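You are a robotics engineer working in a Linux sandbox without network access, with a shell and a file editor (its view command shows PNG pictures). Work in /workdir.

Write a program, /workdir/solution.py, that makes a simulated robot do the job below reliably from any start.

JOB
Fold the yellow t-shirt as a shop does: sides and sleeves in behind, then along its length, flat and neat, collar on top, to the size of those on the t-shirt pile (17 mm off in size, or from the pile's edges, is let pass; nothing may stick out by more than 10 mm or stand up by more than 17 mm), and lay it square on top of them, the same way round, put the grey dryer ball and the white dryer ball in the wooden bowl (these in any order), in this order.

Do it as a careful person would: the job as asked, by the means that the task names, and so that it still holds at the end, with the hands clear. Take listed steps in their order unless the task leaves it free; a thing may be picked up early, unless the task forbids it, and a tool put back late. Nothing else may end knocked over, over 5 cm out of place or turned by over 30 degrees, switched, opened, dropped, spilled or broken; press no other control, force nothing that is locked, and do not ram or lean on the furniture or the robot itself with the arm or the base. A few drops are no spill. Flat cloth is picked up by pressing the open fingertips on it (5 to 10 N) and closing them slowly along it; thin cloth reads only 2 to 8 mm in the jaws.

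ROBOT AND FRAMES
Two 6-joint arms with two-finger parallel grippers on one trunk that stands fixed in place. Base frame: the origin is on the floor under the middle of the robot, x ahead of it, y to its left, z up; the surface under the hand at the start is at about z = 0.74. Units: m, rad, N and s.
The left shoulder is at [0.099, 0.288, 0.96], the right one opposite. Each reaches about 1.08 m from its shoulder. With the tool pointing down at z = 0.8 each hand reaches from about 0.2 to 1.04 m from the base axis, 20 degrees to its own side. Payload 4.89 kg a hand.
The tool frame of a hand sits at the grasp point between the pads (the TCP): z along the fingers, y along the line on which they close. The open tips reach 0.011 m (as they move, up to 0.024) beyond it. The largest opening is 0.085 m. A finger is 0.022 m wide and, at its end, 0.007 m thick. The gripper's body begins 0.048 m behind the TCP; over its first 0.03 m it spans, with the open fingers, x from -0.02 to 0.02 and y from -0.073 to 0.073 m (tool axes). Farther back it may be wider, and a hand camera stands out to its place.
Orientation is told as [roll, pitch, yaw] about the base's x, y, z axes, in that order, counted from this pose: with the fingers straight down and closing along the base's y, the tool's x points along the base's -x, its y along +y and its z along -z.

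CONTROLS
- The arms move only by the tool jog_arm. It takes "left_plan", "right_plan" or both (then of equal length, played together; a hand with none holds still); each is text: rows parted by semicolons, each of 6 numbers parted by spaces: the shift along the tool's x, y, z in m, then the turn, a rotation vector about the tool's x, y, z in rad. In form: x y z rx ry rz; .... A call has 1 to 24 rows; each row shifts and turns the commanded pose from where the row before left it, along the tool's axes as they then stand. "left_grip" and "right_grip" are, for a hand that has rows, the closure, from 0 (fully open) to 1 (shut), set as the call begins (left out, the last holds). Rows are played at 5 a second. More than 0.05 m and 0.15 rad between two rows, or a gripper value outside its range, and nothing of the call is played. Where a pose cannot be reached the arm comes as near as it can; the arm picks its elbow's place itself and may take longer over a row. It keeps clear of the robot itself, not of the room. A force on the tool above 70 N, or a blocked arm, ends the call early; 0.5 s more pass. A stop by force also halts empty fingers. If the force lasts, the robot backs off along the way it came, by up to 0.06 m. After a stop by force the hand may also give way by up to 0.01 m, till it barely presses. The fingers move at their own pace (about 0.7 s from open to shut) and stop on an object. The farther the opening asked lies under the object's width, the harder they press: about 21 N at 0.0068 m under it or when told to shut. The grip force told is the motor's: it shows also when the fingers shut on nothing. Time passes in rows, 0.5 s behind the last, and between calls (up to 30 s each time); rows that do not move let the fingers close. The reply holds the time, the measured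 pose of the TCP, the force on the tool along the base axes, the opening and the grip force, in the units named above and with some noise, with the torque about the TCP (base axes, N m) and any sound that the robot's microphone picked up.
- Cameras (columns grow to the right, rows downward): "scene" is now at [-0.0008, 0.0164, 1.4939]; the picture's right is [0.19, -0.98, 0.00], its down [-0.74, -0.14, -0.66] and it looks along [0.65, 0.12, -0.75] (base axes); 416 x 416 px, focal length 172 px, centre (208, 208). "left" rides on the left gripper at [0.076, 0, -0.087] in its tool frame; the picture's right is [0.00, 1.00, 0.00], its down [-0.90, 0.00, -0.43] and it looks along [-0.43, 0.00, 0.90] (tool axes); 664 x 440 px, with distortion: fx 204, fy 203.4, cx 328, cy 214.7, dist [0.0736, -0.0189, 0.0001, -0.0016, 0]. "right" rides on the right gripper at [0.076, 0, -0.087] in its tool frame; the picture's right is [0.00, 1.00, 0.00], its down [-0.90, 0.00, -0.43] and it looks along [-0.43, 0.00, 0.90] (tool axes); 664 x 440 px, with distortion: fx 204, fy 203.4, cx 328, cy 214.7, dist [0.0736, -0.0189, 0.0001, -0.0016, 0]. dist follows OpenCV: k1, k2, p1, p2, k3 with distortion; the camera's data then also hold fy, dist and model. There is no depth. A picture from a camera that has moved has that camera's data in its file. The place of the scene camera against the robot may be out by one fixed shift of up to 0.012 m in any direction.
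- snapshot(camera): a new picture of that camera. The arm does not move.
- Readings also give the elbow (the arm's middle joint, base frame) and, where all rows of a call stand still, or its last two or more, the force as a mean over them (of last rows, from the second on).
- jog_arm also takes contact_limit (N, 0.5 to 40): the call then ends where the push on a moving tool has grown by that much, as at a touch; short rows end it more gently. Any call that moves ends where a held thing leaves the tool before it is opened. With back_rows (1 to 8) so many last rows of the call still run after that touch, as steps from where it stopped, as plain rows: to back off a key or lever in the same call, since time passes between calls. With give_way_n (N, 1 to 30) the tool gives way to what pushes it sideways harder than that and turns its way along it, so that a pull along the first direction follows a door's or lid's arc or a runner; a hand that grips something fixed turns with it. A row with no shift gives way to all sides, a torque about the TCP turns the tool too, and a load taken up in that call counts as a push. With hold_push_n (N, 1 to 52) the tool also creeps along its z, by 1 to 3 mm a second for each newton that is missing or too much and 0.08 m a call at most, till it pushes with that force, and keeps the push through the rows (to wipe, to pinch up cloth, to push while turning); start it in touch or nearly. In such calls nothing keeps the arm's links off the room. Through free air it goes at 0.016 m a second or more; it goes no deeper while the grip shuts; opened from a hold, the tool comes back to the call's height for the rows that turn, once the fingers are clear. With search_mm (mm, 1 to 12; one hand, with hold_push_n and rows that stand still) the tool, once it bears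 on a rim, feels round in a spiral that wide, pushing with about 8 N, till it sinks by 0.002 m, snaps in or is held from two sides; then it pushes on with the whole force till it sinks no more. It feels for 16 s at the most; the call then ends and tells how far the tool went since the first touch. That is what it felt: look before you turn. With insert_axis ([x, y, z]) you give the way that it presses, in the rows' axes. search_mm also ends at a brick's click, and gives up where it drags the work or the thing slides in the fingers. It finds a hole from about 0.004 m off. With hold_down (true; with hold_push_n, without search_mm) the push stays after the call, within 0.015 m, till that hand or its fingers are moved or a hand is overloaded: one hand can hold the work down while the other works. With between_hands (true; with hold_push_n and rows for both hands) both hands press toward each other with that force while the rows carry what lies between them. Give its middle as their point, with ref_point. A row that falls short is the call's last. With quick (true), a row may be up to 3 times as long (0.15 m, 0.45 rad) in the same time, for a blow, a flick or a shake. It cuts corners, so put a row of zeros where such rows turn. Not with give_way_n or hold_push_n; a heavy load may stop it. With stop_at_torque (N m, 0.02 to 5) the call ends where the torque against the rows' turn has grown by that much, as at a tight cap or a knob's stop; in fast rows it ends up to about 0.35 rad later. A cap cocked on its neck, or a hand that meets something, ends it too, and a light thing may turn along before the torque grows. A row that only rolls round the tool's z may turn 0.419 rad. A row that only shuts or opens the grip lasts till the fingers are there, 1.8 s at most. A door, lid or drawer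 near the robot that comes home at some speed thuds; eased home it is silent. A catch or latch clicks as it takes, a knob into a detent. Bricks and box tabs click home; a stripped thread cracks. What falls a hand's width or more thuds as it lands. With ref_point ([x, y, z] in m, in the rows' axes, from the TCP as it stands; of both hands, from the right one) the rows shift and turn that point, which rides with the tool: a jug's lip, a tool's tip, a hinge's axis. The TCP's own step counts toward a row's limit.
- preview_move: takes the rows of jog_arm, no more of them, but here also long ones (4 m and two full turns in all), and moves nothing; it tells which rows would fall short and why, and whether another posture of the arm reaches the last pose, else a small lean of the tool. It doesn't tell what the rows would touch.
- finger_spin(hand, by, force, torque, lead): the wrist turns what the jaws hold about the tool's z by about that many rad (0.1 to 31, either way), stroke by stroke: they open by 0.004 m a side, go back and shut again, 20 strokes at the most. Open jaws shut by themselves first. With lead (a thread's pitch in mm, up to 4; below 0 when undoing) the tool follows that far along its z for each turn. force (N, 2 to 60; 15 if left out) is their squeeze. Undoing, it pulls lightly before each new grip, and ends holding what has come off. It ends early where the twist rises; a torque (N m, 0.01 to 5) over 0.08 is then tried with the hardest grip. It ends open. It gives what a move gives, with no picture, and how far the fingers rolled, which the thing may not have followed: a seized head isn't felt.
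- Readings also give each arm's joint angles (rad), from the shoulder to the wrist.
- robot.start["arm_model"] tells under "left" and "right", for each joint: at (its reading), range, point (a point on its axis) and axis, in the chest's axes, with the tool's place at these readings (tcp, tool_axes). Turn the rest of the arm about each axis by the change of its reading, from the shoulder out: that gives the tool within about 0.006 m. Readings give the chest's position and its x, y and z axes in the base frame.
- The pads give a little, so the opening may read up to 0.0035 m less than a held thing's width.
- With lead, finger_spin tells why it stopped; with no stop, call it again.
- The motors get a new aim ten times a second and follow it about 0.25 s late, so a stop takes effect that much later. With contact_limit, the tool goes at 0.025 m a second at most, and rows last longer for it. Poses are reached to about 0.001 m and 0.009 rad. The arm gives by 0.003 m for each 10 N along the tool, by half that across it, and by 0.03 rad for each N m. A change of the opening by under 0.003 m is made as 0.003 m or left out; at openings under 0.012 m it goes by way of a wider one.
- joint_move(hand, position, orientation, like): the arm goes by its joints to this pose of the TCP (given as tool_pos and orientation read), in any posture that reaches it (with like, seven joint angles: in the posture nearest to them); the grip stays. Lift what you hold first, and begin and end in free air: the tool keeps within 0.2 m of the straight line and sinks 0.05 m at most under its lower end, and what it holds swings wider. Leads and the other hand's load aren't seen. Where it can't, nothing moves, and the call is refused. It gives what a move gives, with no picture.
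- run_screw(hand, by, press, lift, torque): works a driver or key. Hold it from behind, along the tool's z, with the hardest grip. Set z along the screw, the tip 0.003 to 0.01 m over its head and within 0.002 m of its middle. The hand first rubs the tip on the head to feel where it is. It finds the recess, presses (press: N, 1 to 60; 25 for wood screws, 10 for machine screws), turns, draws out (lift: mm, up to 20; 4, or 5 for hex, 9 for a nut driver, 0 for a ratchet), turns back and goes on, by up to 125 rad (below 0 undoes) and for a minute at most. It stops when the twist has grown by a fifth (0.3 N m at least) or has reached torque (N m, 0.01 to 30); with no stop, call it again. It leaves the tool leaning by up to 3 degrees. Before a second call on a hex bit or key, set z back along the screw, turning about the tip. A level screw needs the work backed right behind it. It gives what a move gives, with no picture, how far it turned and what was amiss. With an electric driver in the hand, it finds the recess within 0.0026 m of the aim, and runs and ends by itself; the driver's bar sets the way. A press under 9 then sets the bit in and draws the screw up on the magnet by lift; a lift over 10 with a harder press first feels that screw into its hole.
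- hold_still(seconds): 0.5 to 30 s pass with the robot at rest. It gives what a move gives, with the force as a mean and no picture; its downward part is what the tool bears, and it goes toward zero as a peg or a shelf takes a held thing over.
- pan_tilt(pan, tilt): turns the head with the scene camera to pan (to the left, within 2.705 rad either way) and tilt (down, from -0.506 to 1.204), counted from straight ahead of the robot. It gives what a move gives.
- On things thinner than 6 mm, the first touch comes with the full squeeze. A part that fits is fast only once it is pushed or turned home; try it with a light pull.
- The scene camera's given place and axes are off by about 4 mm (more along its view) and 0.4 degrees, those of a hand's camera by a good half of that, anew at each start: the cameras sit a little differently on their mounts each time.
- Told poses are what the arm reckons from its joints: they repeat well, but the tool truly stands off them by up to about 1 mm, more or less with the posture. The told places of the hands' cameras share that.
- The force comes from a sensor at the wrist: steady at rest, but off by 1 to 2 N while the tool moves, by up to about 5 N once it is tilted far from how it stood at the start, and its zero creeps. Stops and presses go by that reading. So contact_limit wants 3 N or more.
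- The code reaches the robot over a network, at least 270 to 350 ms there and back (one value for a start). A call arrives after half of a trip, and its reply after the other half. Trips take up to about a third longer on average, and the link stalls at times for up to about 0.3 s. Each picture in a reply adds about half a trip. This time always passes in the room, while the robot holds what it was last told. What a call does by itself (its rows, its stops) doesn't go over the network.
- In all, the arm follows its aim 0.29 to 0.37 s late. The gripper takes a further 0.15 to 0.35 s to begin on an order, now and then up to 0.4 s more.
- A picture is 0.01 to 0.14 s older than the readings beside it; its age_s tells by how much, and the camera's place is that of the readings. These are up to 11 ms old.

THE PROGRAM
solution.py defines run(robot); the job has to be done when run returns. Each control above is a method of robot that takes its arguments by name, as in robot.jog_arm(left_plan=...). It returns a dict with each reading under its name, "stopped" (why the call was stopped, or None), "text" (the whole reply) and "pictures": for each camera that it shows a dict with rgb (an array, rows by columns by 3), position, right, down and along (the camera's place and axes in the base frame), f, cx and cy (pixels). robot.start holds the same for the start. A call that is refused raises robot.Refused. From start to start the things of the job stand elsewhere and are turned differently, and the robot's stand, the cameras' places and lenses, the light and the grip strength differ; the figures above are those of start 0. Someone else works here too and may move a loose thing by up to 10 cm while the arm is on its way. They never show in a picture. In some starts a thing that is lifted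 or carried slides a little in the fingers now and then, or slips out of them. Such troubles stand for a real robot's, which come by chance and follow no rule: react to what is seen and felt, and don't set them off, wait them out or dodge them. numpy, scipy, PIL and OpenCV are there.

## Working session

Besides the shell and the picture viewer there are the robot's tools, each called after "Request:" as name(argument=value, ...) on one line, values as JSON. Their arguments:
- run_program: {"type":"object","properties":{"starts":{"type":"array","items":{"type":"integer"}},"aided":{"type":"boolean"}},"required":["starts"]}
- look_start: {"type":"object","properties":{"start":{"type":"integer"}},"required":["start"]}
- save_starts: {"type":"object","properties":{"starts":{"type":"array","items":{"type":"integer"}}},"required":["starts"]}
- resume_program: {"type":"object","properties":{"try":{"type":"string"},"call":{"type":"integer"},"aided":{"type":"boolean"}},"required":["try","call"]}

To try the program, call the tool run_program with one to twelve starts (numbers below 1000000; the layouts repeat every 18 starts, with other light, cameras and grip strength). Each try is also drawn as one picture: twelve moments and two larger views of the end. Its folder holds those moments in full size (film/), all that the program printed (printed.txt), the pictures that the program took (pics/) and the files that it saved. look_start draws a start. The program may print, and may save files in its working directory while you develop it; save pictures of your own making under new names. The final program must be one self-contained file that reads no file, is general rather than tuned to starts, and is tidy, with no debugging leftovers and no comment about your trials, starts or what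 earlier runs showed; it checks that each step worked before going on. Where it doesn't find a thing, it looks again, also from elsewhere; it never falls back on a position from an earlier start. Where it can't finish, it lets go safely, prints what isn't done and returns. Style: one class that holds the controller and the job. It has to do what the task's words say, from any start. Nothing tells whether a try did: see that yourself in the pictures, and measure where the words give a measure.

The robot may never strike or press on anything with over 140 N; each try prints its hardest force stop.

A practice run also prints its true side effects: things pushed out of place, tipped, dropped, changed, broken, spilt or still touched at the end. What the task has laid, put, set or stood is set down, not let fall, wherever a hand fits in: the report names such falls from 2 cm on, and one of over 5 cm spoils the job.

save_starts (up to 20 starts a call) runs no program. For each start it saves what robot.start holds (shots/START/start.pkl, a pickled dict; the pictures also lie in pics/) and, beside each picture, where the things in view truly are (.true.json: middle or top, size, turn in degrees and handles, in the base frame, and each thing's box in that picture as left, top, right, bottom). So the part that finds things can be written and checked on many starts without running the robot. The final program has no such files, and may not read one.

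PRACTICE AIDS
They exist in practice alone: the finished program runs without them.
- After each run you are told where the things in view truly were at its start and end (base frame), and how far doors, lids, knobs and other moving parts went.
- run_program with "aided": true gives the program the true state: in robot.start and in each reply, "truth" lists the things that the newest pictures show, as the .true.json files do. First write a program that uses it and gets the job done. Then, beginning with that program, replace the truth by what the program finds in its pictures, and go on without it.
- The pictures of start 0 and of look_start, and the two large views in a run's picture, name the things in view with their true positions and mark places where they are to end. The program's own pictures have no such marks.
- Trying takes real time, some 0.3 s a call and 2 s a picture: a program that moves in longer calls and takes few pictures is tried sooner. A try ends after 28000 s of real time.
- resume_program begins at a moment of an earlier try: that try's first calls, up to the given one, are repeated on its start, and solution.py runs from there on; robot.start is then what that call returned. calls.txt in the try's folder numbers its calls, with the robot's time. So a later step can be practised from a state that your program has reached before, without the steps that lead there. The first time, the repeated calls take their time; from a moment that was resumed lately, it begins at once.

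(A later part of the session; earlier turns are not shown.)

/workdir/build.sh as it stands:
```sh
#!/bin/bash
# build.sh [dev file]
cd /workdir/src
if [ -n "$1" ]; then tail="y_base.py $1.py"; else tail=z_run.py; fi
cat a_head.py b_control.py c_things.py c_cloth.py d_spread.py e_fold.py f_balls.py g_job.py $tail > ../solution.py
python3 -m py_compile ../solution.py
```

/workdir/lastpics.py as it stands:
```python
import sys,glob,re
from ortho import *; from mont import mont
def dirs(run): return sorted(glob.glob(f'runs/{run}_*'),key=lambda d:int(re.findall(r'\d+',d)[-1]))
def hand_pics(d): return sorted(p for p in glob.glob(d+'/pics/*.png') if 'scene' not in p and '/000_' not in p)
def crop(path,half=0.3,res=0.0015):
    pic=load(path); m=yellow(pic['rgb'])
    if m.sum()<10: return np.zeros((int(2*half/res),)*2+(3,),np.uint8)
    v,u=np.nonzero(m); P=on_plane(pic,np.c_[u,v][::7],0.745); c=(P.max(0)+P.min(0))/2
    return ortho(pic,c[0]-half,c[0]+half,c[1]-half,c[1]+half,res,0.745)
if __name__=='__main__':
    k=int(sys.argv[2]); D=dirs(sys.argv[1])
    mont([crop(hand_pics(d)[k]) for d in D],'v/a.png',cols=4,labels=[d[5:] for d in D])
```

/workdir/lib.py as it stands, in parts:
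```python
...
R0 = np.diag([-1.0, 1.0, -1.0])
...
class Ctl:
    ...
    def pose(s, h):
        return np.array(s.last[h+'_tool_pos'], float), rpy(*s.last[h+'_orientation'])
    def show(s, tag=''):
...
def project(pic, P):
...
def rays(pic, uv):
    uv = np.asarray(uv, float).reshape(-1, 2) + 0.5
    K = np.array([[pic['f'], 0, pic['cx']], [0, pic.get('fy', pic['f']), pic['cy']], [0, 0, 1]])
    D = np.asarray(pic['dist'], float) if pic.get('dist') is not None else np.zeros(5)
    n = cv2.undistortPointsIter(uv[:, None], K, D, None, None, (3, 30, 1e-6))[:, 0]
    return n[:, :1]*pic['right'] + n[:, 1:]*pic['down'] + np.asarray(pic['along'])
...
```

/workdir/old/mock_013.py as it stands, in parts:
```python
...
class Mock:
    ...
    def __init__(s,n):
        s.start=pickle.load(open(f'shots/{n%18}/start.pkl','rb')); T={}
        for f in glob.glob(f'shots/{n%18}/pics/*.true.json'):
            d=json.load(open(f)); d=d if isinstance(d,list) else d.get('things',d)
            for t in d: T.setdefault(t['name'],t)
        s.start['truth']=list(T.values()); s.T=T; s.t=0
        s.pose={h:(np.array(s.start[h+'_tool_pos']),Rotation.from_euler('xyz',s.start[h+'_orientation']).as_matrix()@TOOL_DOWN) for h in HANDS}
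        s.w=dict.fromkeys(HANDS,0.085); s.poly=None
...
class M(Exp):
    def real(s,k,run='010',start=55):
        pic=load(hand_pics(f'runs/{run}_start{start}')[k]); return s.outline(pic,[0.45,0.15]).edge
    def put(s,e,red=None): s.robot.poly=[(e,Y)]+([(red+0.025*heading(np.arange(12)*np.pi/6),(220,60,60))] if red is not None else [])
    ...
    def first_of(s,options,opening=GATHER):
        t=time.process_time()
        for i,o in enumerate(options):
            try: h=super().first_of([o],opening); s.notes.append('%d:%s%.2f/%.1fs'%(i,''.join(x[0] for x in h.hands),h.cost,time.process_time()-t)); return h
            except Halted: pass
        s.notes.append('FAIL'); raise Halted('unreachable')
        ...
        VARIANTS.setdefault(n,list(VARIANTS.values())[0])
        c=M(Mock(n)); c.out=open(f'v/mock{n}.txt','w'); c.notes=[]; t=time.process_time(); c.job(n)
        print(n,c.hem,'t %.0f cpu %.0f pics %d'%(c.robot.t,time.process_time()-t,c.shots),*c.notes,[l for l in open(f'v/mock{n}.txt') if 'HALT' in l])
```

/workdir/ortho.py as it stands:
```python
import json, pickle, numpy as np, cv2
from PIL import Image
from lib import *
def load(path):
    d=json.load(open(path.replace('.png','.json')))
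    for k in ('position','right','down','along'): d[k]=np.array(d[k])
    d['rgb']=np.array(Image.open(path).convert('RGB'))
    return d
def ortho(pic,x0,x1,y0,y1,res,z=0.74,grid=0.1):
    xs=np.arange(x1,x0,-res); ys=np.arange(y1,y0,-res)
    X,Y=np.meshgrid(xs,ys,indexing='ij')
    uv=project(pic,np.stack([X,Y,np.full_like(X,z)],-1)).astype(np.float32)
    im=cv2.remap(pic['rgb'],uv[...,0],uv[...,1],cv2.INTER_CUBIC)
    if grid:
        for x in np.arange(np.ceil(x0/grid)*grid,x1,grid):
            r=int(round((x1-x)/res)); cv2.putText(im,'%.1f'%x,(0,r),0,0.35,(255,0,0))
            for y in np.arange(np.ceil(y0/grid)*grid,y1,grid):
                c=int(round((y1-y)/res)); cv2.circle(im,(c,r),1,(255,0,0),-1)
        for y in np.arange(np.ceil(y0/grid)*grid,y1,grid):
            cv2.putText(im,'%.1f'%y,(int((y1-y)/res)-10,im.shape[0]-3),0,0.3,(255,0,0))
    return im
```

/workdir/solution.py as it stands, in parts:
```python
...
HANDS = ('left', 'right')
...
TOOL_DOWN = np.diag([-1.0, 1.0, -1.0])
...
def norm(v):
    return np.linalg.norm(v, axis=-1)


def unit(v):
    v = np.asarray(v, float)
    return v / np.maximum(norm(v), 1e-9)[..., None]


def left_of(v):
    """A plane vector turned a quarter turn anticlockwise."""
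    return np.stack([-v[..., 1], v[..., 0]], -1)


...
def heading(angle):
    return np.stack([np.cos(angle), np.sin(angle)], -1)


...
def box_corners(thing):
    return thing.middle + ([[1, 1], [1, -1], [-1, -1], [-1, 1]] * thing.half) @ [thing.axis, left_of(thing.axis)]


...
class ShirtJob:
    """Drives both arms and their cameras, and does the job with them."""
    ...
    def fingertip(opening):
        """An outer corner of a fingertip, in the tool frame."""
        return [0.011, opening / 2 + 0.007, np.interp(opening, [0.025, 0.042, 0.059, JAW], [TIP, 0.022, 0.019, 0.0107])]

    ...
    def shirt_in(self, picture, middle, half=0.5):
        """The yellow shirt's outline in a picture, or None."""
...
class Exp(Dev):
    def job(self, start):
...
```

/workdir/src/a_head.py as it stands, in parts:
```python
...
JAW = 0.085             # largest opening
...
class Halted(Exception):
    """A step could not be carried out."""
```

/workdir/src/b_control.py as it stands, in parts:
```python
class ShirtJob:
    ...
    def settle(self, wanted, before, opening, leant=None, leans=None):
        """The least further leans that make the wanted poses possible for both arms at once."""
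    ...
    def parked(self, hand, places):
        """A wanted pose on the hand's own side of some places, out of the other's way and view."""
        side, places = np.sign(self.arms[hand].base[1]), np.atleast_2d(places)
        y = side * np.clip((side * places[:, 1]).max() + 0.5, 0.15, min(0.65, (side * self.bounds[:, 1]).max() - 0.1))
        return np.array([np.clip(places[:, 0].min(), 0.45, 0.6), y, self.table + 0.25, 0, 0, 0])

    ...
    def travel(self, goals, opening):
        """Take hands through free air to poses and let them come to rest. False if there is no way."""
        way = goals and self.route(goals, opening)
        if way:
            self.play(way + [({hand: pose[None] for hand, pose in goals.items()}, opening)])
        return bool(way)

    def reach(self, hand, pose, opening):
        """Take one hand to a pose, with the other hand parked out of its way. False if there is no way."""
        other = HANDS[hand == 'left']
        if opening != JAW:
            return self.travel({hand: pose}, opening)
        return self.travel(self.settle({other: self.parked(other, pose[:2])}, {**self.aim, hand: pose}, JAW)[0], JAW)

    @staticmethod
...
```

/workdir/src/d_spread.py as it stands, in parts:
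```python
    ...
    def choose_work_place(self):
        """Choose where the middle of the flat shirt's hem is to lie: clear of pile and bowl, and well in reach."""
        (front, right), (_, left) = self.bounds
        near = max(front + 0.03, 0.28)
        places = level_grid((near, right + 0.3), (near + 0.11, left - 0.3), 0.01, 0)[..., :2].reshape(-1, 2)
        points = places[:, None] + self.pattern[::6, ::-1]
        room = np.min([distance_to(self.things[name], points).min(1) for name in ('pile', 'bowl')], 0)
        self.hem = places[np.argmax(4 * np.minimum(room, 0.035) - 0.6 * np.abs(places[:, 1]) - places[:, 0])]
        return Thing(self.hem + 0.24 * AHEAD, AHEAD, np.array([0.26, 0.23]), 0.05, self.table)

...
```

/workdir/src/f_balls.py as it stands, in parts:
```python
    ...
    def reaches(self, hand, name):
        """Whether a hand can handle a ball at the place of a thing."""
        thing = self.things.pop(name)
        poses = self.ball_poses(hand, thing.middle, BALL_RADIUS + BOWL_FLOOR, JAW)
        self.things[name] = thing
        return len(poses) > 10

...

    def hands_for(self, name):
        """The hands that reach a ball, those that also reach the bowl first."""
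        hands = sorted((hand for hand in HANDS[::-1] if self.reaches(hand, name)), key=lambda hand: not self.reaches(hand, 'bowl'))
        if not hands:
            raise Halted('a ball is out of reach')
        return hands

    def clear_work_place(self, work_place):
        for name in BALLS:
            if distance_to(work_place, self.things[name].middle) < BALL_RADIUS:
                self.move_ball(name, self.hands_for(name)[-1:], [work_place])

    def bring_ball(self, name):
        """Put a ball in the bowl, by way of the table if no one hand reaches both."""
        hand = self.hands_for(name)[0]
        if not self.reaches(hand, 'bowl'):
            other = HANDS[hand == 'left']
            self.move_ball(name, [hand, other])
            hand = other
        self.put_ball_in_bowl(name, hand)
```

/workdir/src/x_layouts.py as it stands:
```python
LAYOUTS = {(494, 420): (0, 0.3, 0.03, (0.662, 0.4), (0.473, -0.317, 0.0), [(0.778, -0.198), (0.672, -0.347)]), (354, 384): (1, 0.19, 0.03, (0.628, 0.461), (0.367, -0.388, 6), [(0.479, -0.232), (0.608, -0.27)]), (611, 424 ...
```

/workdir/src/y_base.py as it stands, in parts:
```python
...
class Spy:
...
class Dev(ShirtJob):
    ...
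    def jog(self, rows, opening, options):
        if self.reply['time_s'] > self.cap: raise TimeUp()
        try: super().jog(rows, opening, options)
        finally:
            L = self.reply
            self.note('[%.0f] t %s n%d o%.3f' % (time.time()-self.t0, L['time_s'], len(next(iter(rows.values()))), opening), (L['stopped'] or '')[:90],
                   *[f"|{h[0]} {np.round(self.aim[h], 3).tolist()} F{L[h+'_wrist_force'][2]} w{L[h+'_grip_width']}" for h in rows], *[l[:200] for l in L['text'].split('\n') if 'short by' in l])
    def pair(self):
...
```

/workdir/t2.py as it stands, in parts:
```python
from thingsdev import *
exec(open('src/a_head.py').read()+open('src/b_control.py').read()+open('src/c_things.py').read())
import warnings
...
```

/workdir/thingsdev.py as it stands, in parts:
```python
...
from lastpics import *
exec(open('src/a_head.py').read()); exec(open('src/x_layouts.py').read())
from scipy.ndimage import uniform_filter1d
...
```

```bash
cd /workdir; cat runs/018_start0/log.txt; cat runs/018_start5/log.txt | cut -c1-200
```

```text
[3] t 1.7 n4 o0.085  |l [0.45, 0.25, 1.24, 0.0, 0.0, 0.0] F0.2 w0.0851 |r [0.45, -0.35, 1.24, 0.0, 0.0, 0.0] F-0.2 w0.0851
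  PIC#0 left
       shirt top 0.813 own [[0.513, 0.415, 0.741], [0.472, 0.468, 0.741], [0.446, 0.502, 0.745], [0.568, 0.355, 0.741]] neck [0.48, 0.534, 0.741] corners [[0.603, 0.341, 0.747], [0.515, 0.532, 0.748], [0.379, 0.442, 0.745], [0.441, 0.334, 0.771]]
       grey dryer ball [0.778, -0.198, 0.765]
Traceback (most recent call last):
  File "solution.py", line 1282, in run
    try: c.job(int(re.findall(r'\d+', os.getcwd())[-1]))
         ~~~~~^^^^^^^^^^^^^^^^^^^^^^^^^^^^^^^^^^^^^^^^^^
  File "solution.py", line 1290, in job
    self.find_table()
    ~~~~~~~~~~~~~~~^^
  File "solution.py", line 482, in find_table
    views = [sample(warmth(picture), picture, grid) for picture in map(self.picture, HANDS)]
                                                                   ~~~^^^^^^^^^^^^^^^^^^^^^
  File "solution.py", line 470, in picture
    return self.robot.snapshot(camera=hand)['pictures'][hand]
           ~~~~~~~~~~~~~~~~~~~^^^^^^^^^^^^^
  File "solution.py", line 1258, in snapshot
    if 'ball' in t['name'] or 'bowl' in t['name']: print('      ', t['name'], t['centre'], file=s.out, flush=True)
                                                                              ~^^^^^^^^^^
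KeyError: 'centre'

[3] t 1.6 n4 o0.085  |l [0.45, 0.25, 1.24, 0.0, 0.0, 0.0] F-0.7 w0.0853 |r [0.45, -0.35, 1.24, 0.0, 0.0, 0.0] F0.0 w0.0853
  PIC#0 left
       shirt top 0.813 own [[0.668, 0.479, 0.741], [0.64, 0.539, 0.741], [0.621, 0.577, 0.745], [0.71, 0.408, 0.741]] neck [0.661, 0.602, 0.741] corners [[0.741, 0.387, 0.747], [0.695, 0.593, 0.748], 
       grey dryer ball [0.928, -0.128, 0.765]
       white dryer ball [0.901, -0.276, 0.765]
  PIC#1 right
       shirt top 0.813 own [[0.668, 0.479, 0.741], [0.64, 0.539, 0.741], [0.621, 0.577, 0.745], [0.71, 0.408, 0.741]] neck [0.661, 0.602, 0.741] corners [[0.741, 0.387, 0.747], [0.695, 0.593, 0.748], 
       grey dryer ball [0.928, -0.128, 0.765]
       white dryer ball [0.901, -0.276, 0.765]
[12] t 4.5 n4 o0.085  |l [0.74, 0.445, 1.269, 0.0, -0.104, -0.06] F0.2 w0.0853 |r [0.6, -0.15, 0.99, 0.0, 0.0, 0.0] F-0.2 w0.0853
  PIC#2 left
       shirt top 0.813 own [[0.668, 0.479, 0.741], [0.64, 0.539, 0.741], [0.621, 0.577, 0.745], [0.71, 0.408, 0.741]] neck [0.661, 0.602, 0.741] corners [[0.741, 0.387, 0.747], [0.695, 0.593, 0.748], 
       grey dryer ball [0.928, -0.128, 0.765]
Traceback (most recent call last):
  File "solution.py", line 1282, in run
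    try: c.job(int(re.findall(r'\d+', os.getcwd())[-1]))
         ~~~~~^^^^^^^^^^^^^^^^^^^^^^^^^^^^^^^^^^^^^^^^^^
  File "solution.py", line 1291, in job
    self.survey(['shirt', 'bowl', 'pile'], 2)
    ~~~~~~~~~~~^^^^^^^^^^^^^^^^^^^^^^^^^^^^^^
  File "solution.py", line 1279, in survey
    r = super().survey(*a); self.note('SURVEY', self.bounds.round(3).tolist(), {k: t.middle.round(3).tolist() for k, t in self.things.items()}); return r
  File "solution.py", line 504, in survey
    for picture, middle in self.scan():
                           ~~~~~~~~~^^
  File "solution.py", line 498, in scan
    yield self.look(middle + [[1, 1], [1, -1], [-1, -1], [-1, 1]] * np.array([0.27, width / 2])), middle
          ~~~~~~~~~^^^^^^^^^^^^^^^^^^^^^^^^^^^^^^^^^^^^^^^^^^^^^^^^^^^^^^^^^^^^^^^^^^^^^^^^^^^^^
  File "solution.py", line 466, in look
    return self.picture(hand)
           ~~~~~~~~~~~~^^^^^^
  File "solution.py", line 470, in picture
    return self.robot.snapshot(camera=hand)['pictures'][hand]
           ~~~~~~~~~~~~~~~~~~~^^^^^^^^^^^^^
  File "solution.py", line 1258, in snapshot
    if 'ball' in t['name'] or 'bowl' in t['name']: print('      ', t['name'], t['centre'], file=s.out, flush=True)
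                                                                              ~^^^^^^^^^^
KeyError: 'centre'
```

```bash
cd /workdir; sed -i "s/if 'ball' in t\['name'\] or 'bowl' in t\['name'\]: print/if 'ball' in t['name'] or 'wooden' in t['name']: print/" src/y_base.py; ./build.sh p_probe
cat > mock.py <<'E'
import sys, pickle, json, glob, time, numpy as np, cv2
exec(open('solution.py').read()); exec(open('src/x_layouts.py').read())
from ortho import load
from lib import rays
from lastpics import hand_pics
LAY={v[0]:(np.array(k)/1000,)+v[1:] for k,v in LAYOUTS.items()}
FIX={5:(0.667,-0.133,11),13:(0.605,-0.811,2)}
Y=(215,200,70)
class Mock:
    class Refused(Exception): pass
    def __init__(s,n):
        s.start=pickle.load(open(f'shots/{n%18}/start.pkl','rb')); s.t=0
        s.C,s.front,s.yc,bowl,pile,balls=LAY[n%18]; pile=FIX.get(n%18,pile)
        s.bowl=np.array(bowl); s.pile=np.array(pile[:2]); s.pa=heading(np.radians(pile[2])); s.balls=[np.r_[b,0.765] for b in balls]
        s.pose={h:(np.array(s.start[h+'_tool_pos']),Rotation.from_euler('xyz',s.start[h+'_orientation']).as_matrix()@TOOL_DOWN) for h in HANDS}
        s.w=dict.fromkeys(HANDS,0.085); s.poly=None; s.held={}; s.z=0.745; s.rays={}
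    def jog_arm(s,**k):
        n=0; stopped=None
        for h in HANDS:
            if h+'_plan' in k:
                rows=np.array([[float(v) for v in r.split()] for r in k[h+'_plan'].split(';')]); assert n in (0,len(rows)) and len(rows)<=24; n=len(rows)
                f=3 if k.get('quick') else 1
                assert norm(rows[:,:3]).max()<=0.05*f and norm(rows[:,3:]).max()<=0.15*f,(norm(rows[:,:3]).max(),norm(rows[:,3:]).max())
                p,R=s.pose[h]
                if h+'_grip' in k:
                    s.w[h]=max(0.004,0.085*(1-k[h+'_grip'])); s.held.pop(h,None)
                    for i,b in enumerate(s.balls):
                        if norm(b-p)<0.025 and s.w[h]<0.05: s.held[h]=i; s.w[h]=0.048
                for r in rows: p=p+R@r[:3]; R=R@Rotation.from_rotvec(r[3:]).as_matrix()
                s.pose[h]=p,R
                if h in s.held: s.balls[s.held[h]]=p+0.007*R[:,2]
        s.t+=0.2*n+0.9; out=dict(stopped=stopped,text='',time_s=round(s.t,1))
        for h in HANDS:
            p,R=s.pose[h]; low=p[2]-np.abs(R[2])@ShirtJob.fingertip(s.w[h])
            out.update({h+'_tool_pos':p.tolist(),h+'_orientation':Rotation.from_matrix(R@TOOL_DOWN).as_euler('xyz').tolist(),h+'_wrist_force':[0,0,round(max(0,(0.7425-low)/0.0003),1)],h+'_grip_width':round(s.w[h],4)})
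        return out
    def snapshot(s,camera):
        pic=dict(s.start['pictures'][camera]); R0=Rotation.from_euler('xyz',s.start[camera+'_orientation']).as_matrix()@TOOL_DOWN; p,R=s.pose[camera]
        if camera not in s.rays:
            v,u=np.mgrid[:440,:664]; s.rays[camera]=unit(rays({**pic,**{a:np.array(pic[a]) for a in ('right','down','along')}},np.c_[u.ravel(),v.ravel()]))
        o=pic['position']=p+R@R0.T@(np.array(pic['position'])-s.start[camera+'_tool_pos'])
        for a in ('right','down','along'): pic[a]=R@R0.T@np.array(pic[a])
        d=s.rays[camera]@(R@R0.T).T
        at=lambda z:(o+d*((z-o[2])/np.minimum(d[:,2:],-1e-3)))[:,:2]
        im=np.zeros((440*664,3),np.uint8); im[:]=(150,130,110); q=at(0.74)
        im[(q[:,0]>s.front)&(q[:,0]<s.front+0.76)&(np.abs(q[:,1]-s.yc)<0.75)]=(120,135,150)
        q=(at(0.776)-s.pile)@np.array([s.pa,left_of(s.pa)]).T
        im[(np.abs(q[:,1])<0.0945)&(q[:,0]>-0.1145)&(q[:,0]<0.1145-0.01*(np.abs(q[:,1])<0.04))]=(60,80,160)
        im[norm(at(0.782)-s.bowl)<0.071]=(170,115,65)
        for i,b in enumerate(s.balls): im[norm(np.cross(d,b-o))<0.025]=((140,138,140),(215,212,212))[i]
        im=im.reshape(440,664,3)
        for poly,col in s.poly:
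            cv2.fillPoly(im,[np.int32(project(pic,np.c_[poly,np.full(len(poly),s.z)])*8)],col,cv2.LINE_AA,3)
        pic['rgb']=im; s.t+=0.6; s.last=camera
        return dict(pictures={camera:pic})
class M(Exp):
    def real(s,k,run='010',start=55):
        pic=load(hand_pics(f'runs/{run}_start{start}')[k]); th,s.things=s.things,{}; e=s.shirt_in(pic,np.array([0.45,0.15])).edge; s.things=th; return e
    def put(s,e,red=None): s.robot.r.poly=[(e,Y)]+([(red+0.025*heading(np.arange(12)*np.pi/6),(220,60,60))] if red is not None else [])
    def drag_out(s,sh):
        r=super().drag_out(sh); e=s.real(1,start=30); e=e[e[:,1]<0.44]; e=e-e[e[:,1].argmax()]; s.put(e@[heading(0.12),left_of(heading(0.12))]+r[1][0]); return r
    def lay_by_ends(s,sh):
        r=super().lay_by_ends(sh); s.put(s.real(2)-[0.62,0.03]+s.hem+[0.31,0]); return r
    def lay_by_sleeves(s,sh,side):
        r=super().lay_by_sleeves(sh,side); s.put(s.real(3)-[0.62,0.03]+s.hem+[0.33,0]); return r
    def lay_by_hem(s,sh,t):
        r=super().lay_by_hem(sh,t); e=s.real(4); s.put((e-[0.735,0.06])*[-1,1]+s.hem,s.hem+[0.28,0]); return r
    def fold_side(s,sh,line,out,*a):
        r=super().fold_side(sh,line,out,*a); P=s.robot.r.poly; e=P[0][0]; P[0]=(e-np.maximum((e-line[0])@out,0)[:,None]*out,Y); return r
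    def push_pile(s,shift):
        super().push_pile(shift); s.robot.r.pile=s.robot.r.pile+shift
    def best_handling(s,*a):
        t=time.process_time(); h=super().best_handling(*a)
        s.notes.append('%s%.2f/%.1fs'%(''.join(x[0] for x in h.hands),h.cost,time.process_time()-t) if h else 'FAIL/%.1fs'%(time.process_time()-t)); return h
    def misfit_on_pile(s):
        s.put(box_corners(s.things['pile']),s.things['pile'].middle); s.robot.r.z=0.797; return super().misfit_on_pile()
def one(n):
    out=open(f'v/mock{n}.txt','w'); m=Mock(n); c=M(Spy(m,out)); c.out=out; c.notes=[]; c.t0=time.time(); t=time.process_time()
    e=c.real(0); c.put(e-e.mean(0)+m.C); err=''
    try: c.job(n)
    except Exception:
        import traceback; err=traceback.format_exc()[-700:]
    return ' '.join(map(str,(n,getattr(c,'hem',np.zeros(2)).round(2),'t %.0f cpu %.0f pics %d'%(m.t,time.process_time()-t,c.robot.n),*c.notes,'balls',[round(norm(b[:2]-m.bowl),3) for b in m.balls],err)))
if __name__=='__main__':
    from multiprocessing import Pool
    for r in Pool(4).imap(one,eval(sys.argv[-1])): print(r,flush=True)
E
nproc; OMP_NUM_THREADS=1 OPENBLAS_NUM_THREADS=1 python3 mock.py "range(18)"
```

```text
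2
0 [0.33 0.01] t 95 cpu 2 pics 15 balls [np.float64(0.022), np.float64(0.03)] 
1 [0.28 0.  ] t 96 cpu 2 pics 15 balls [np.float64(0.028), np.float64(0.024)] 
2 [0.47 0.  ] t 113 cpu 2 pics 16 balls [np.float64(0.028), np.float64(0.024)] 
3 [ 0.28 -0.06] t 121 cpu 6 pics 20 balls [np.float64(0.024), np.float64(0.697)] 
4 [0.43 0.  ] t 96 cpu 2 pics 15 balls [np.float64(0.028), np.float64(0.024)] 
5 [ 0.51 -0.13] t 131 cpu 2 pics 17 balls [np.float64(0.028), np.float64(0.023)] 
6 [ 0.28 -0.05] t 95 cpu 2 pics 14 balls [np.float64(0.028), np.float64(0.024)] 
7 [0.28 0.  ] t 122 cpu 3 pics 21 balls [np.float64(0.024), np.float64(0.028)] 
8 [0.36 0.  ] t 120 cpu 6 pics 20 balls [np.float64(0.023), np.float64(0.731)] 
9 [ 0.48 -0.05] t 112 cpu 2 pics 16 balls [np.float64(0.027), np.float64(0.024)] 
10 [0.43 0.  ] t 95 cpu 2 pics 15 balls [np.float64(0.028), np.float64(0.024)] 
11 [0.43 0.  ] t 113 cpu 2 pics 16 balls [np.float64(0.022), np.float64(0.029)] 
12 [0.32 0.  ] t 96 cpu 2 pics 15 balls [np.float64(0.028), np.float64(0.024)] 
13 [0.53 0.  ] t 103 cpu 2 pics 15 balls [np.float64(0.027), np.float64(0.025)] 
14 [0.47 0.  ] t 113 cpu 2 pics 16 balls [np.float64(0.027), np.float64(0.024)] 
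A go at putting the balls in the bowl ended early: no camera can be brought over the place.
A go at putting the balls in the bowl ended early: no camera can be brought over the place.
A go at putting the balls in the bowl ended early: no camera can be brought over the place.
Not done: putting the balls in the bowl.
15 [0.33 0.  ] t 120 cpu 6 pics 20 balls [np.float64(0.023), np.float64(0.773)] 
16 [0.39 0.  ] t 96 cpu 2 pics 15 balls [np.float64(0.028), np.float64(0.024)] 
17 [0.57 0.  ] t 98 cpu 2 pics 15 balls [np.float64(0.027), np.float64(0.024)] 
```

```bash
cd /workdir; grep -v PIC v/mock15.txt | cut -c1-170 | sed -n 1,60p
```

```text
[0] t 1.7 n4 o0.085  |l [0.45, 0.25, 1.24, 0.0, 0.0, 0.0] F0 w0.085 |r [0.45, -0.35, 1.24, 0.0, 0.0, 0.0] F0 w0.085
[1] t 4.6 n4 o0.085  |l [0.648, 0.353, 1.233, 0.0, 0.12, 0.0] F0 w0.085 |r [0.6, -0.15, 0.99, 0.0, 0.0, 0.0] F0 w0.085
[1] t 6.9 n4 o0.085  |l [0.6, 0.208, 0.99, 0.0, 0.0, 0.0] F0 w0.085 |r [0.648, -0.292, 1.234, 0.0, 0.12, 0.0] F0 w0.085
SURVEY [[0.29, -0.715], [1.05, 0.775]] {'bowl': [0.678, 0.358], 'pile': [0.457, -0.317], 'first ball': [0.676, -0.406], 'second ball': [0.725, -0.271]}
[2] t 9.6 n6 o0.085  |l [0.732, -0.271, 0.867, 0.0, -0.4, 0.0] F0 w0.085 |r [0.6, -0.615, 0.99, 0.0, 0.0, 0.0] F0 w0.085
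[2] t 11.5 n2 o0.085  |l [0.731, -0.271, 0.801, 0.0, -0.4, 0.0] F0 w0.085
[2] t 13.0 n3 o0.085  |l [0.731, -0.271, 0.757, 0.0, -0.4, 0.0] F0 w0.085
[2] t 14.7 n4 o0.040  |l [0.731, -0.271, 0.747, 0.0, -0.4, 0.0] F0 w0.048
[2] t 16.4 n4 o0.040  |l [0.731, -0.271, 0.857, 0.0, -0.4, 0.0] F0 w0.048
[2] t 18.7 n7 o0.040  |l [0.83, 0.365, 0.86, 0.0, 0.0, 0.0] F0 w0.048
[2] t 20.0 n2 o0.040  |l [0.83, 0.365, 0.805, 0.0, 0.0, 0.0] F0 w0.048
[2] t 22.1 n6 o0.040  |l [0.83, 0.365, 0.745, 0.0, 0.0, 0.0] F0 w0.048
[2] t 23.8 n4 o0.060  |l [0.83, 0.365, 0.749, 0.0, 0.0, 0.0] F0 w0.06
[2] t 25.5 n4 o0.060  |l [0.83, 0.365, 0.859, 0.0, 0.0, 0.0] F0 w0.06
hem [0.33  0.005]
[2] t 27.4 n5 o0.085  |l [0.517, 0.183, 0.99, 0.0, 0.0, 0.0] F0 w0.085 |r [0.517, -0.317, 0.994, 0.0, 0.12, 0.0] F0 w0.085
[2] t 29.7 n4 o0.085  |l [0.738, 0.358, 0.873, 0.0, 0.12, 0.0] F0 w0.085 |r [0.6, -0.15, 0.99, 0.0, 0.0, 0.0] F0 w0.085
[3] t 32.2 n5 o0.085  |l [0.648, 0.353, 1.233, 0.0, 0.12, 0.0] F0 w0.085 |r [0.6, -0.15, 0.99, 0.0, 0.0, 0.0] F0 w0.085
[3] t 34.5 n4 o0.085  |l [0.6, 0.208, 0.99, 0.0, 0.0, 0.0] F0 w0.085 |r [0.648, -0.292, 1.234, 0.0, 0.12, 0.0] F0 w0.085
SURVEY [[0.29, -0.715], [1.05, 0.775]] {'pile': [0.457, -0.317], 'bowl': [0.678, 0.359], 'first ball': [0.829, 0.365], 'second ball': [0.676, -0.406]}
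[3] t 36.8 n4 o0.085  |l [0.829, 0.365, 0.871, 0.0, 0.0, 0.0] F0 w0.085 |r [0.6, -0.15, 0.99, 0.0, 0.0, 0.0] F0 w0.085
[3] t 38.7 n2 o0.085  |l [0.829, 0.365, 0.805, 0.0, 0.0, 0.0] F0 w0.085
[3] t 40.2 n3 o0.085  |l [0.829, 0.365, 0.761, 0.0, 0.0, 0.0] F0 w0.085
[3] t 41.9 n4 o0.040  |l [0.829, 0.365, 0.75, 0.0, 0.0, 0.0] F0 w0.048
[3] t 43.6 n4 o0.040  |l [0.829, 0.365, 0.86, 0.0, 0.0, 0.0] F0 w0.048
[3] t 44.9 n2 o0.040  |l [0.729, 0.342, 0.902, 0.0, 0.06, -0.104] F0 w0.048
bowl [0.67722182 0.35758182] inside [] offset 0.024000000000000035
[3] t 46.8 n2 o0.040  |l [0.701, 0.355, 0.866, -0.101, 0.0, 0.0] F0 w0.048
[3] t 48.1 n2 o0.040  |l [0.701, 0.355, 0.811, -0.101, 0.0, 0.0] F0 w0.048
[3] t 50.2 n6 o0.040  |l [0.701, 0.355, 0.751, -0.101, 0.0, 0.0] F0 w0.048
[3] t 51.9 n4 o0.060  |l [0.701, 0.355, 0.755, -0.101, 0.0, 0.0] F0 w0.06
[3] t 53.6 n4 o0.060  |l [0.701, 0.355, 0.865, -0.101, 0.0, 0.0] F0 w0.06
[4] t 55.3 n4 o0.085  |l [0.6, 0.15, 0.99, 0.0, 0.0, 0.0] F0 w0.085 |r [0.676, -0.406, 0.871, 0.0, 0.0, 0.0] F0 w0.085
[4] t 57.2 n2 o0.085  |r [0.676, -0.406, 0.805, 0.0, 0.0, 0.0] F0 w0.085
[4] t 58.7 n3 o0.085  |r [0.676, -0.406, 0.761, 0.0, 0.0, 0.0] F0 w0.085
[4] t 60.4 n4 o0.040  |r [0.676, -0.406, 0.75, 0.0, 0.0, 0.0] F0 w0.048
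[4] t 62.1 n4 o0.040  |r [0.676, -0.406, 0.86, 0.0, 0.0, 0.0] F0 w0.048
[5] t 63.4 n2 o0.040  |r [0.67, -0.415, 0.86, 0.0, 0.0, 0.0] F0 w0.048
[5] t 64.7 n2 o0.040  |r [0.67, -0.415, 0.805, 0.0, 0.0, 0.0] F0 w0.048
[5] t 66.8 n6 o0.040  |r [0.67, -0.415, 0.745, 0.0, 0.0, 0.0] F0 w0.048
[5] t 68.5 n4 o0.060  |r [0.67, -0.415, 0.749, 0.0, 0.0, 0.0] F0 w0.06
[5] t 70.2 n4 o0.060  |r [0.67, -0.415, 0.859, 0.0, 0.0, 0.0] F0 w0.06
[5] t 71.9 n4 o0.085  |l [0.738, 0.358, 0.873, 0.0, 0.12, 0.0] F0 w0.085 |r [0.6, -0.15, 0.99, 0.0, 0.0, 0.0] F0 w0.085
[5] t 74.4 n5 o0.085  |l [0.648, 0.353, 1.233, 0.0, 0.12, 0.0] F0 w0.085 |r [0.6, -0.15, 0.99, 0.0, 0.0, 0.0] F0 w0.085
[6] t 76.7 n4 o0.085  |l [0.6, 0.208, 0.99, 0.0, 0.0, 0.0] F0 w0.085 |r [0.648, -0.292, 1.234, 0.0, 0.12, 0.0] F0 w0.085
SURVEY [[0.29, -0.715], [1.05, 0.775]] {'pile': [0.457, -0.317], 'bowl': [0.679, 0.358], 'first ball': [0.67, -0.415]}
[6] t 79.2 n5 o0.085  |l [0.6, 0.15, 0.99, 0.0, 0.0, 0.0] F0 w0.085 |r [0.67, -0.415, 0.871, 0.0, 0.0, 0.0] F0 w0.085
[6] t 81.1 n2 o0.085  |r [0.669, -0.415, 0.805, 0.0, 0.0, 0.0] F0 w0.085
[6] t 82.6 n3 o0.085  |r [0.669, -0.415, 0.761, 0.0, 0.0, 0.0] F0 w0.085
[6] t 84.3 n4 o0.040  |r [0.669, -0.415, 0.75, 0.0, 0.0, 0.0] F0 w0.048
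[6] t 86.0 n4 o0.040  |r [0.669, -0.415, 0.86, 0.0, 0.0, 0.0] F0 w0.048
[7] t 87.3 n2 o0.040  |r [0.67, -0.415, 0.86, 0.0, 0.0, 0.0] F0 w0.048
[7] t 88.6 n2 o0.040  |r [0.67, -0.415, 0.805, 0.0, 0.0, 0.0] F0 w0.048
[7] t 90.7 n6 o0.040  |r [0.67, -0.415, 0.745, 0.0, 0.0, 0.0] F0 w0.048
[7] t 92.4 n4 o0.060  |r [0.67, -0.415, 0.749, 0.0, 0.0, 0.0] F0 w0.06
[7] t 94.1 n4 o0.060  |r [0.67, -0.415, 0.859, 0.0, 0.0, 0.0] F0 w0.06
[7] t 95.8 n4 o0.085  |l [0.739, 0.359, 0.873, 0.0, 0.12, 0.0] F0 w0.085 |r [0.6, -0.15, 0.99, 0.0, 0.0, 0.0] F0 w0.085
[7] t 98.3 n5 o0.085  |l [0.648, 0.353, 1.233, 0.0, 0.12, 0.0] F0 w0.085 |r [0.6, -0.15, 0.99, 0.0, 0.0, 0.0] F0 w0.085
[7] t 100.6 n4 o0.085  |l [0.6, 0.208, 0.99, 0.0, 0.0, 0.0] F0 w0.085 |r [0.648, -0.292, 1.234, 0.0, 0.12, 0.0] F0 w0.085
SURVEY [[0.29, -0.715], [1.05, 0.775]] {'pile': [0.457, -0.317], 'bowl': [0.678, 0.358], 'first ball': [0.67, -0.415]}
```

```bash
cd /workdir; python3 - <<'E'
p='src/b_control.py'; s=open(p).read()
s=s.replace('''        if opening != JAW:
            return self.travel({hand: pose}, opening)
        return self.travel(self.settle({other: self.parked(other, pose[:2])}, {**self.aim, hand: pose}, JAW)[0], JAW)
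''','''        goals = self.settle({other: self.parked(other, pose[:2])}, {**self.aim, hand: pose}, opening)[0]
        return self.travel(goals, opening)
''')
open(p,'w').write(s)
p='src/d_spread.py'; s=open(p).read()
s=s.replace("points = places[:, None] + self.pattern[::6, ::-1]","points = places[:, None] + np.vstack([self.pattern[::6, ::-1] * [1, share] for share in (1, 0.5, 0)])")
open(p,'w').write(s)
p='src/f_balls.py'; s=open(p).read()
a=s.index('    def hands_for('); b=s.index('    def clear_work_place')
s=s[:a]+'''    def hands_for(self, name):
        """The hands that reach a ball, the nearer one first."""
        hands = [hand for hand in HANDS if self.reaches(hand, name)]
        if not hands:
            raise Halted('a ball is out of reach')
        return sorted(hands, key=lambda hand: norm(self.things[name].middle - self.arms[hand].base[:2]))

'''+s[b:]
s=s.replace("self.hands_for(name)[-1:]","self.hands_for(name)[:1]")
s=s.replace("        hand = self.hands_for(name)[0]\n","        hand = max(self.hands_for(name), key=lambda hand: self.reaches(hand, 'bowl'))\n")
open(p,'w').write(s)
E
sed -i 's/\[round(norm(b\[:2\]-m.bowl),3) for b in m.balls\]/np.round([norm(b[:2]-m.bowl) for b in m.balls],3)/; s/Pool(4)/Pool(2)/' mock.py
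./build.sh p_probe; export OMP_NUM_THREADS=1 OPENBLAS_NUM_THREADS=1; python3 mock.py "range(18)"
```

```text
0 [0.33 0.01] t 94 cpu 2 pics 15 balls [0.022 0.03 ] 
1 [0.28 0.  ] t 95 cpu 2 pics 15 balls [0.027 0.024] 
2 [0.47 0.  ] t 112 cpu 2 pics 16 balls [0.028 0.024] 
3 [ 0.28 -0.06] t 78 cpu 2 pics 14 balls [0.027 0.024] 
4 [0.43 0.  ] t 95 cpu 2 pics 15 balls [0.028 0.024] 
5 [0.53 0.17] t 112 cpu 2 pics 16 balls [0.028 0.023] 
6 [ 0.28 -0.05] t 96 cpu 2 pics 15 balls [0.028 0.024] 
7 [ 0.28 -0.31] t 87 cpu 2 pics 16 balls [0.026 0.027] 
8 [0.36 0.  ] t 80 cpu 2 pics 14 balls [0.028 0.024] 
9 [ 0.48 -0.05] t 112 cpu 2 pics 16 balls [0.027 0.024] 
10 [0.43 0.  ] t 94 cpu 2 pics 15 balls [0.028 0.024] 
11 [0.43 0.  ] t 112 cpu 2 pics 16 balls [0.022 0.029] 
12 [0.32 0.  ] t 95 cpu 2 pics 15 balls [0.028 0.024] 
13 [ 0.48 -0.34] t 92 cpu 2 pics 15 balls [0.028 0.024] 
14 [0.47 0.  ] t 113 cpu 2 pics 16 balls [0.027 0.024] 
15 [0.33 0.  ] t 80 cpu 2 pics 14 balls [0.027 0.024] 
16 [0.39 0.  ] t 95 cpu 2 pics 15 balls [0.028 0.024] 
17 [0.57 0.  ] t 98 cpu 2 pics 15 balls [0.027 0.024] 
```

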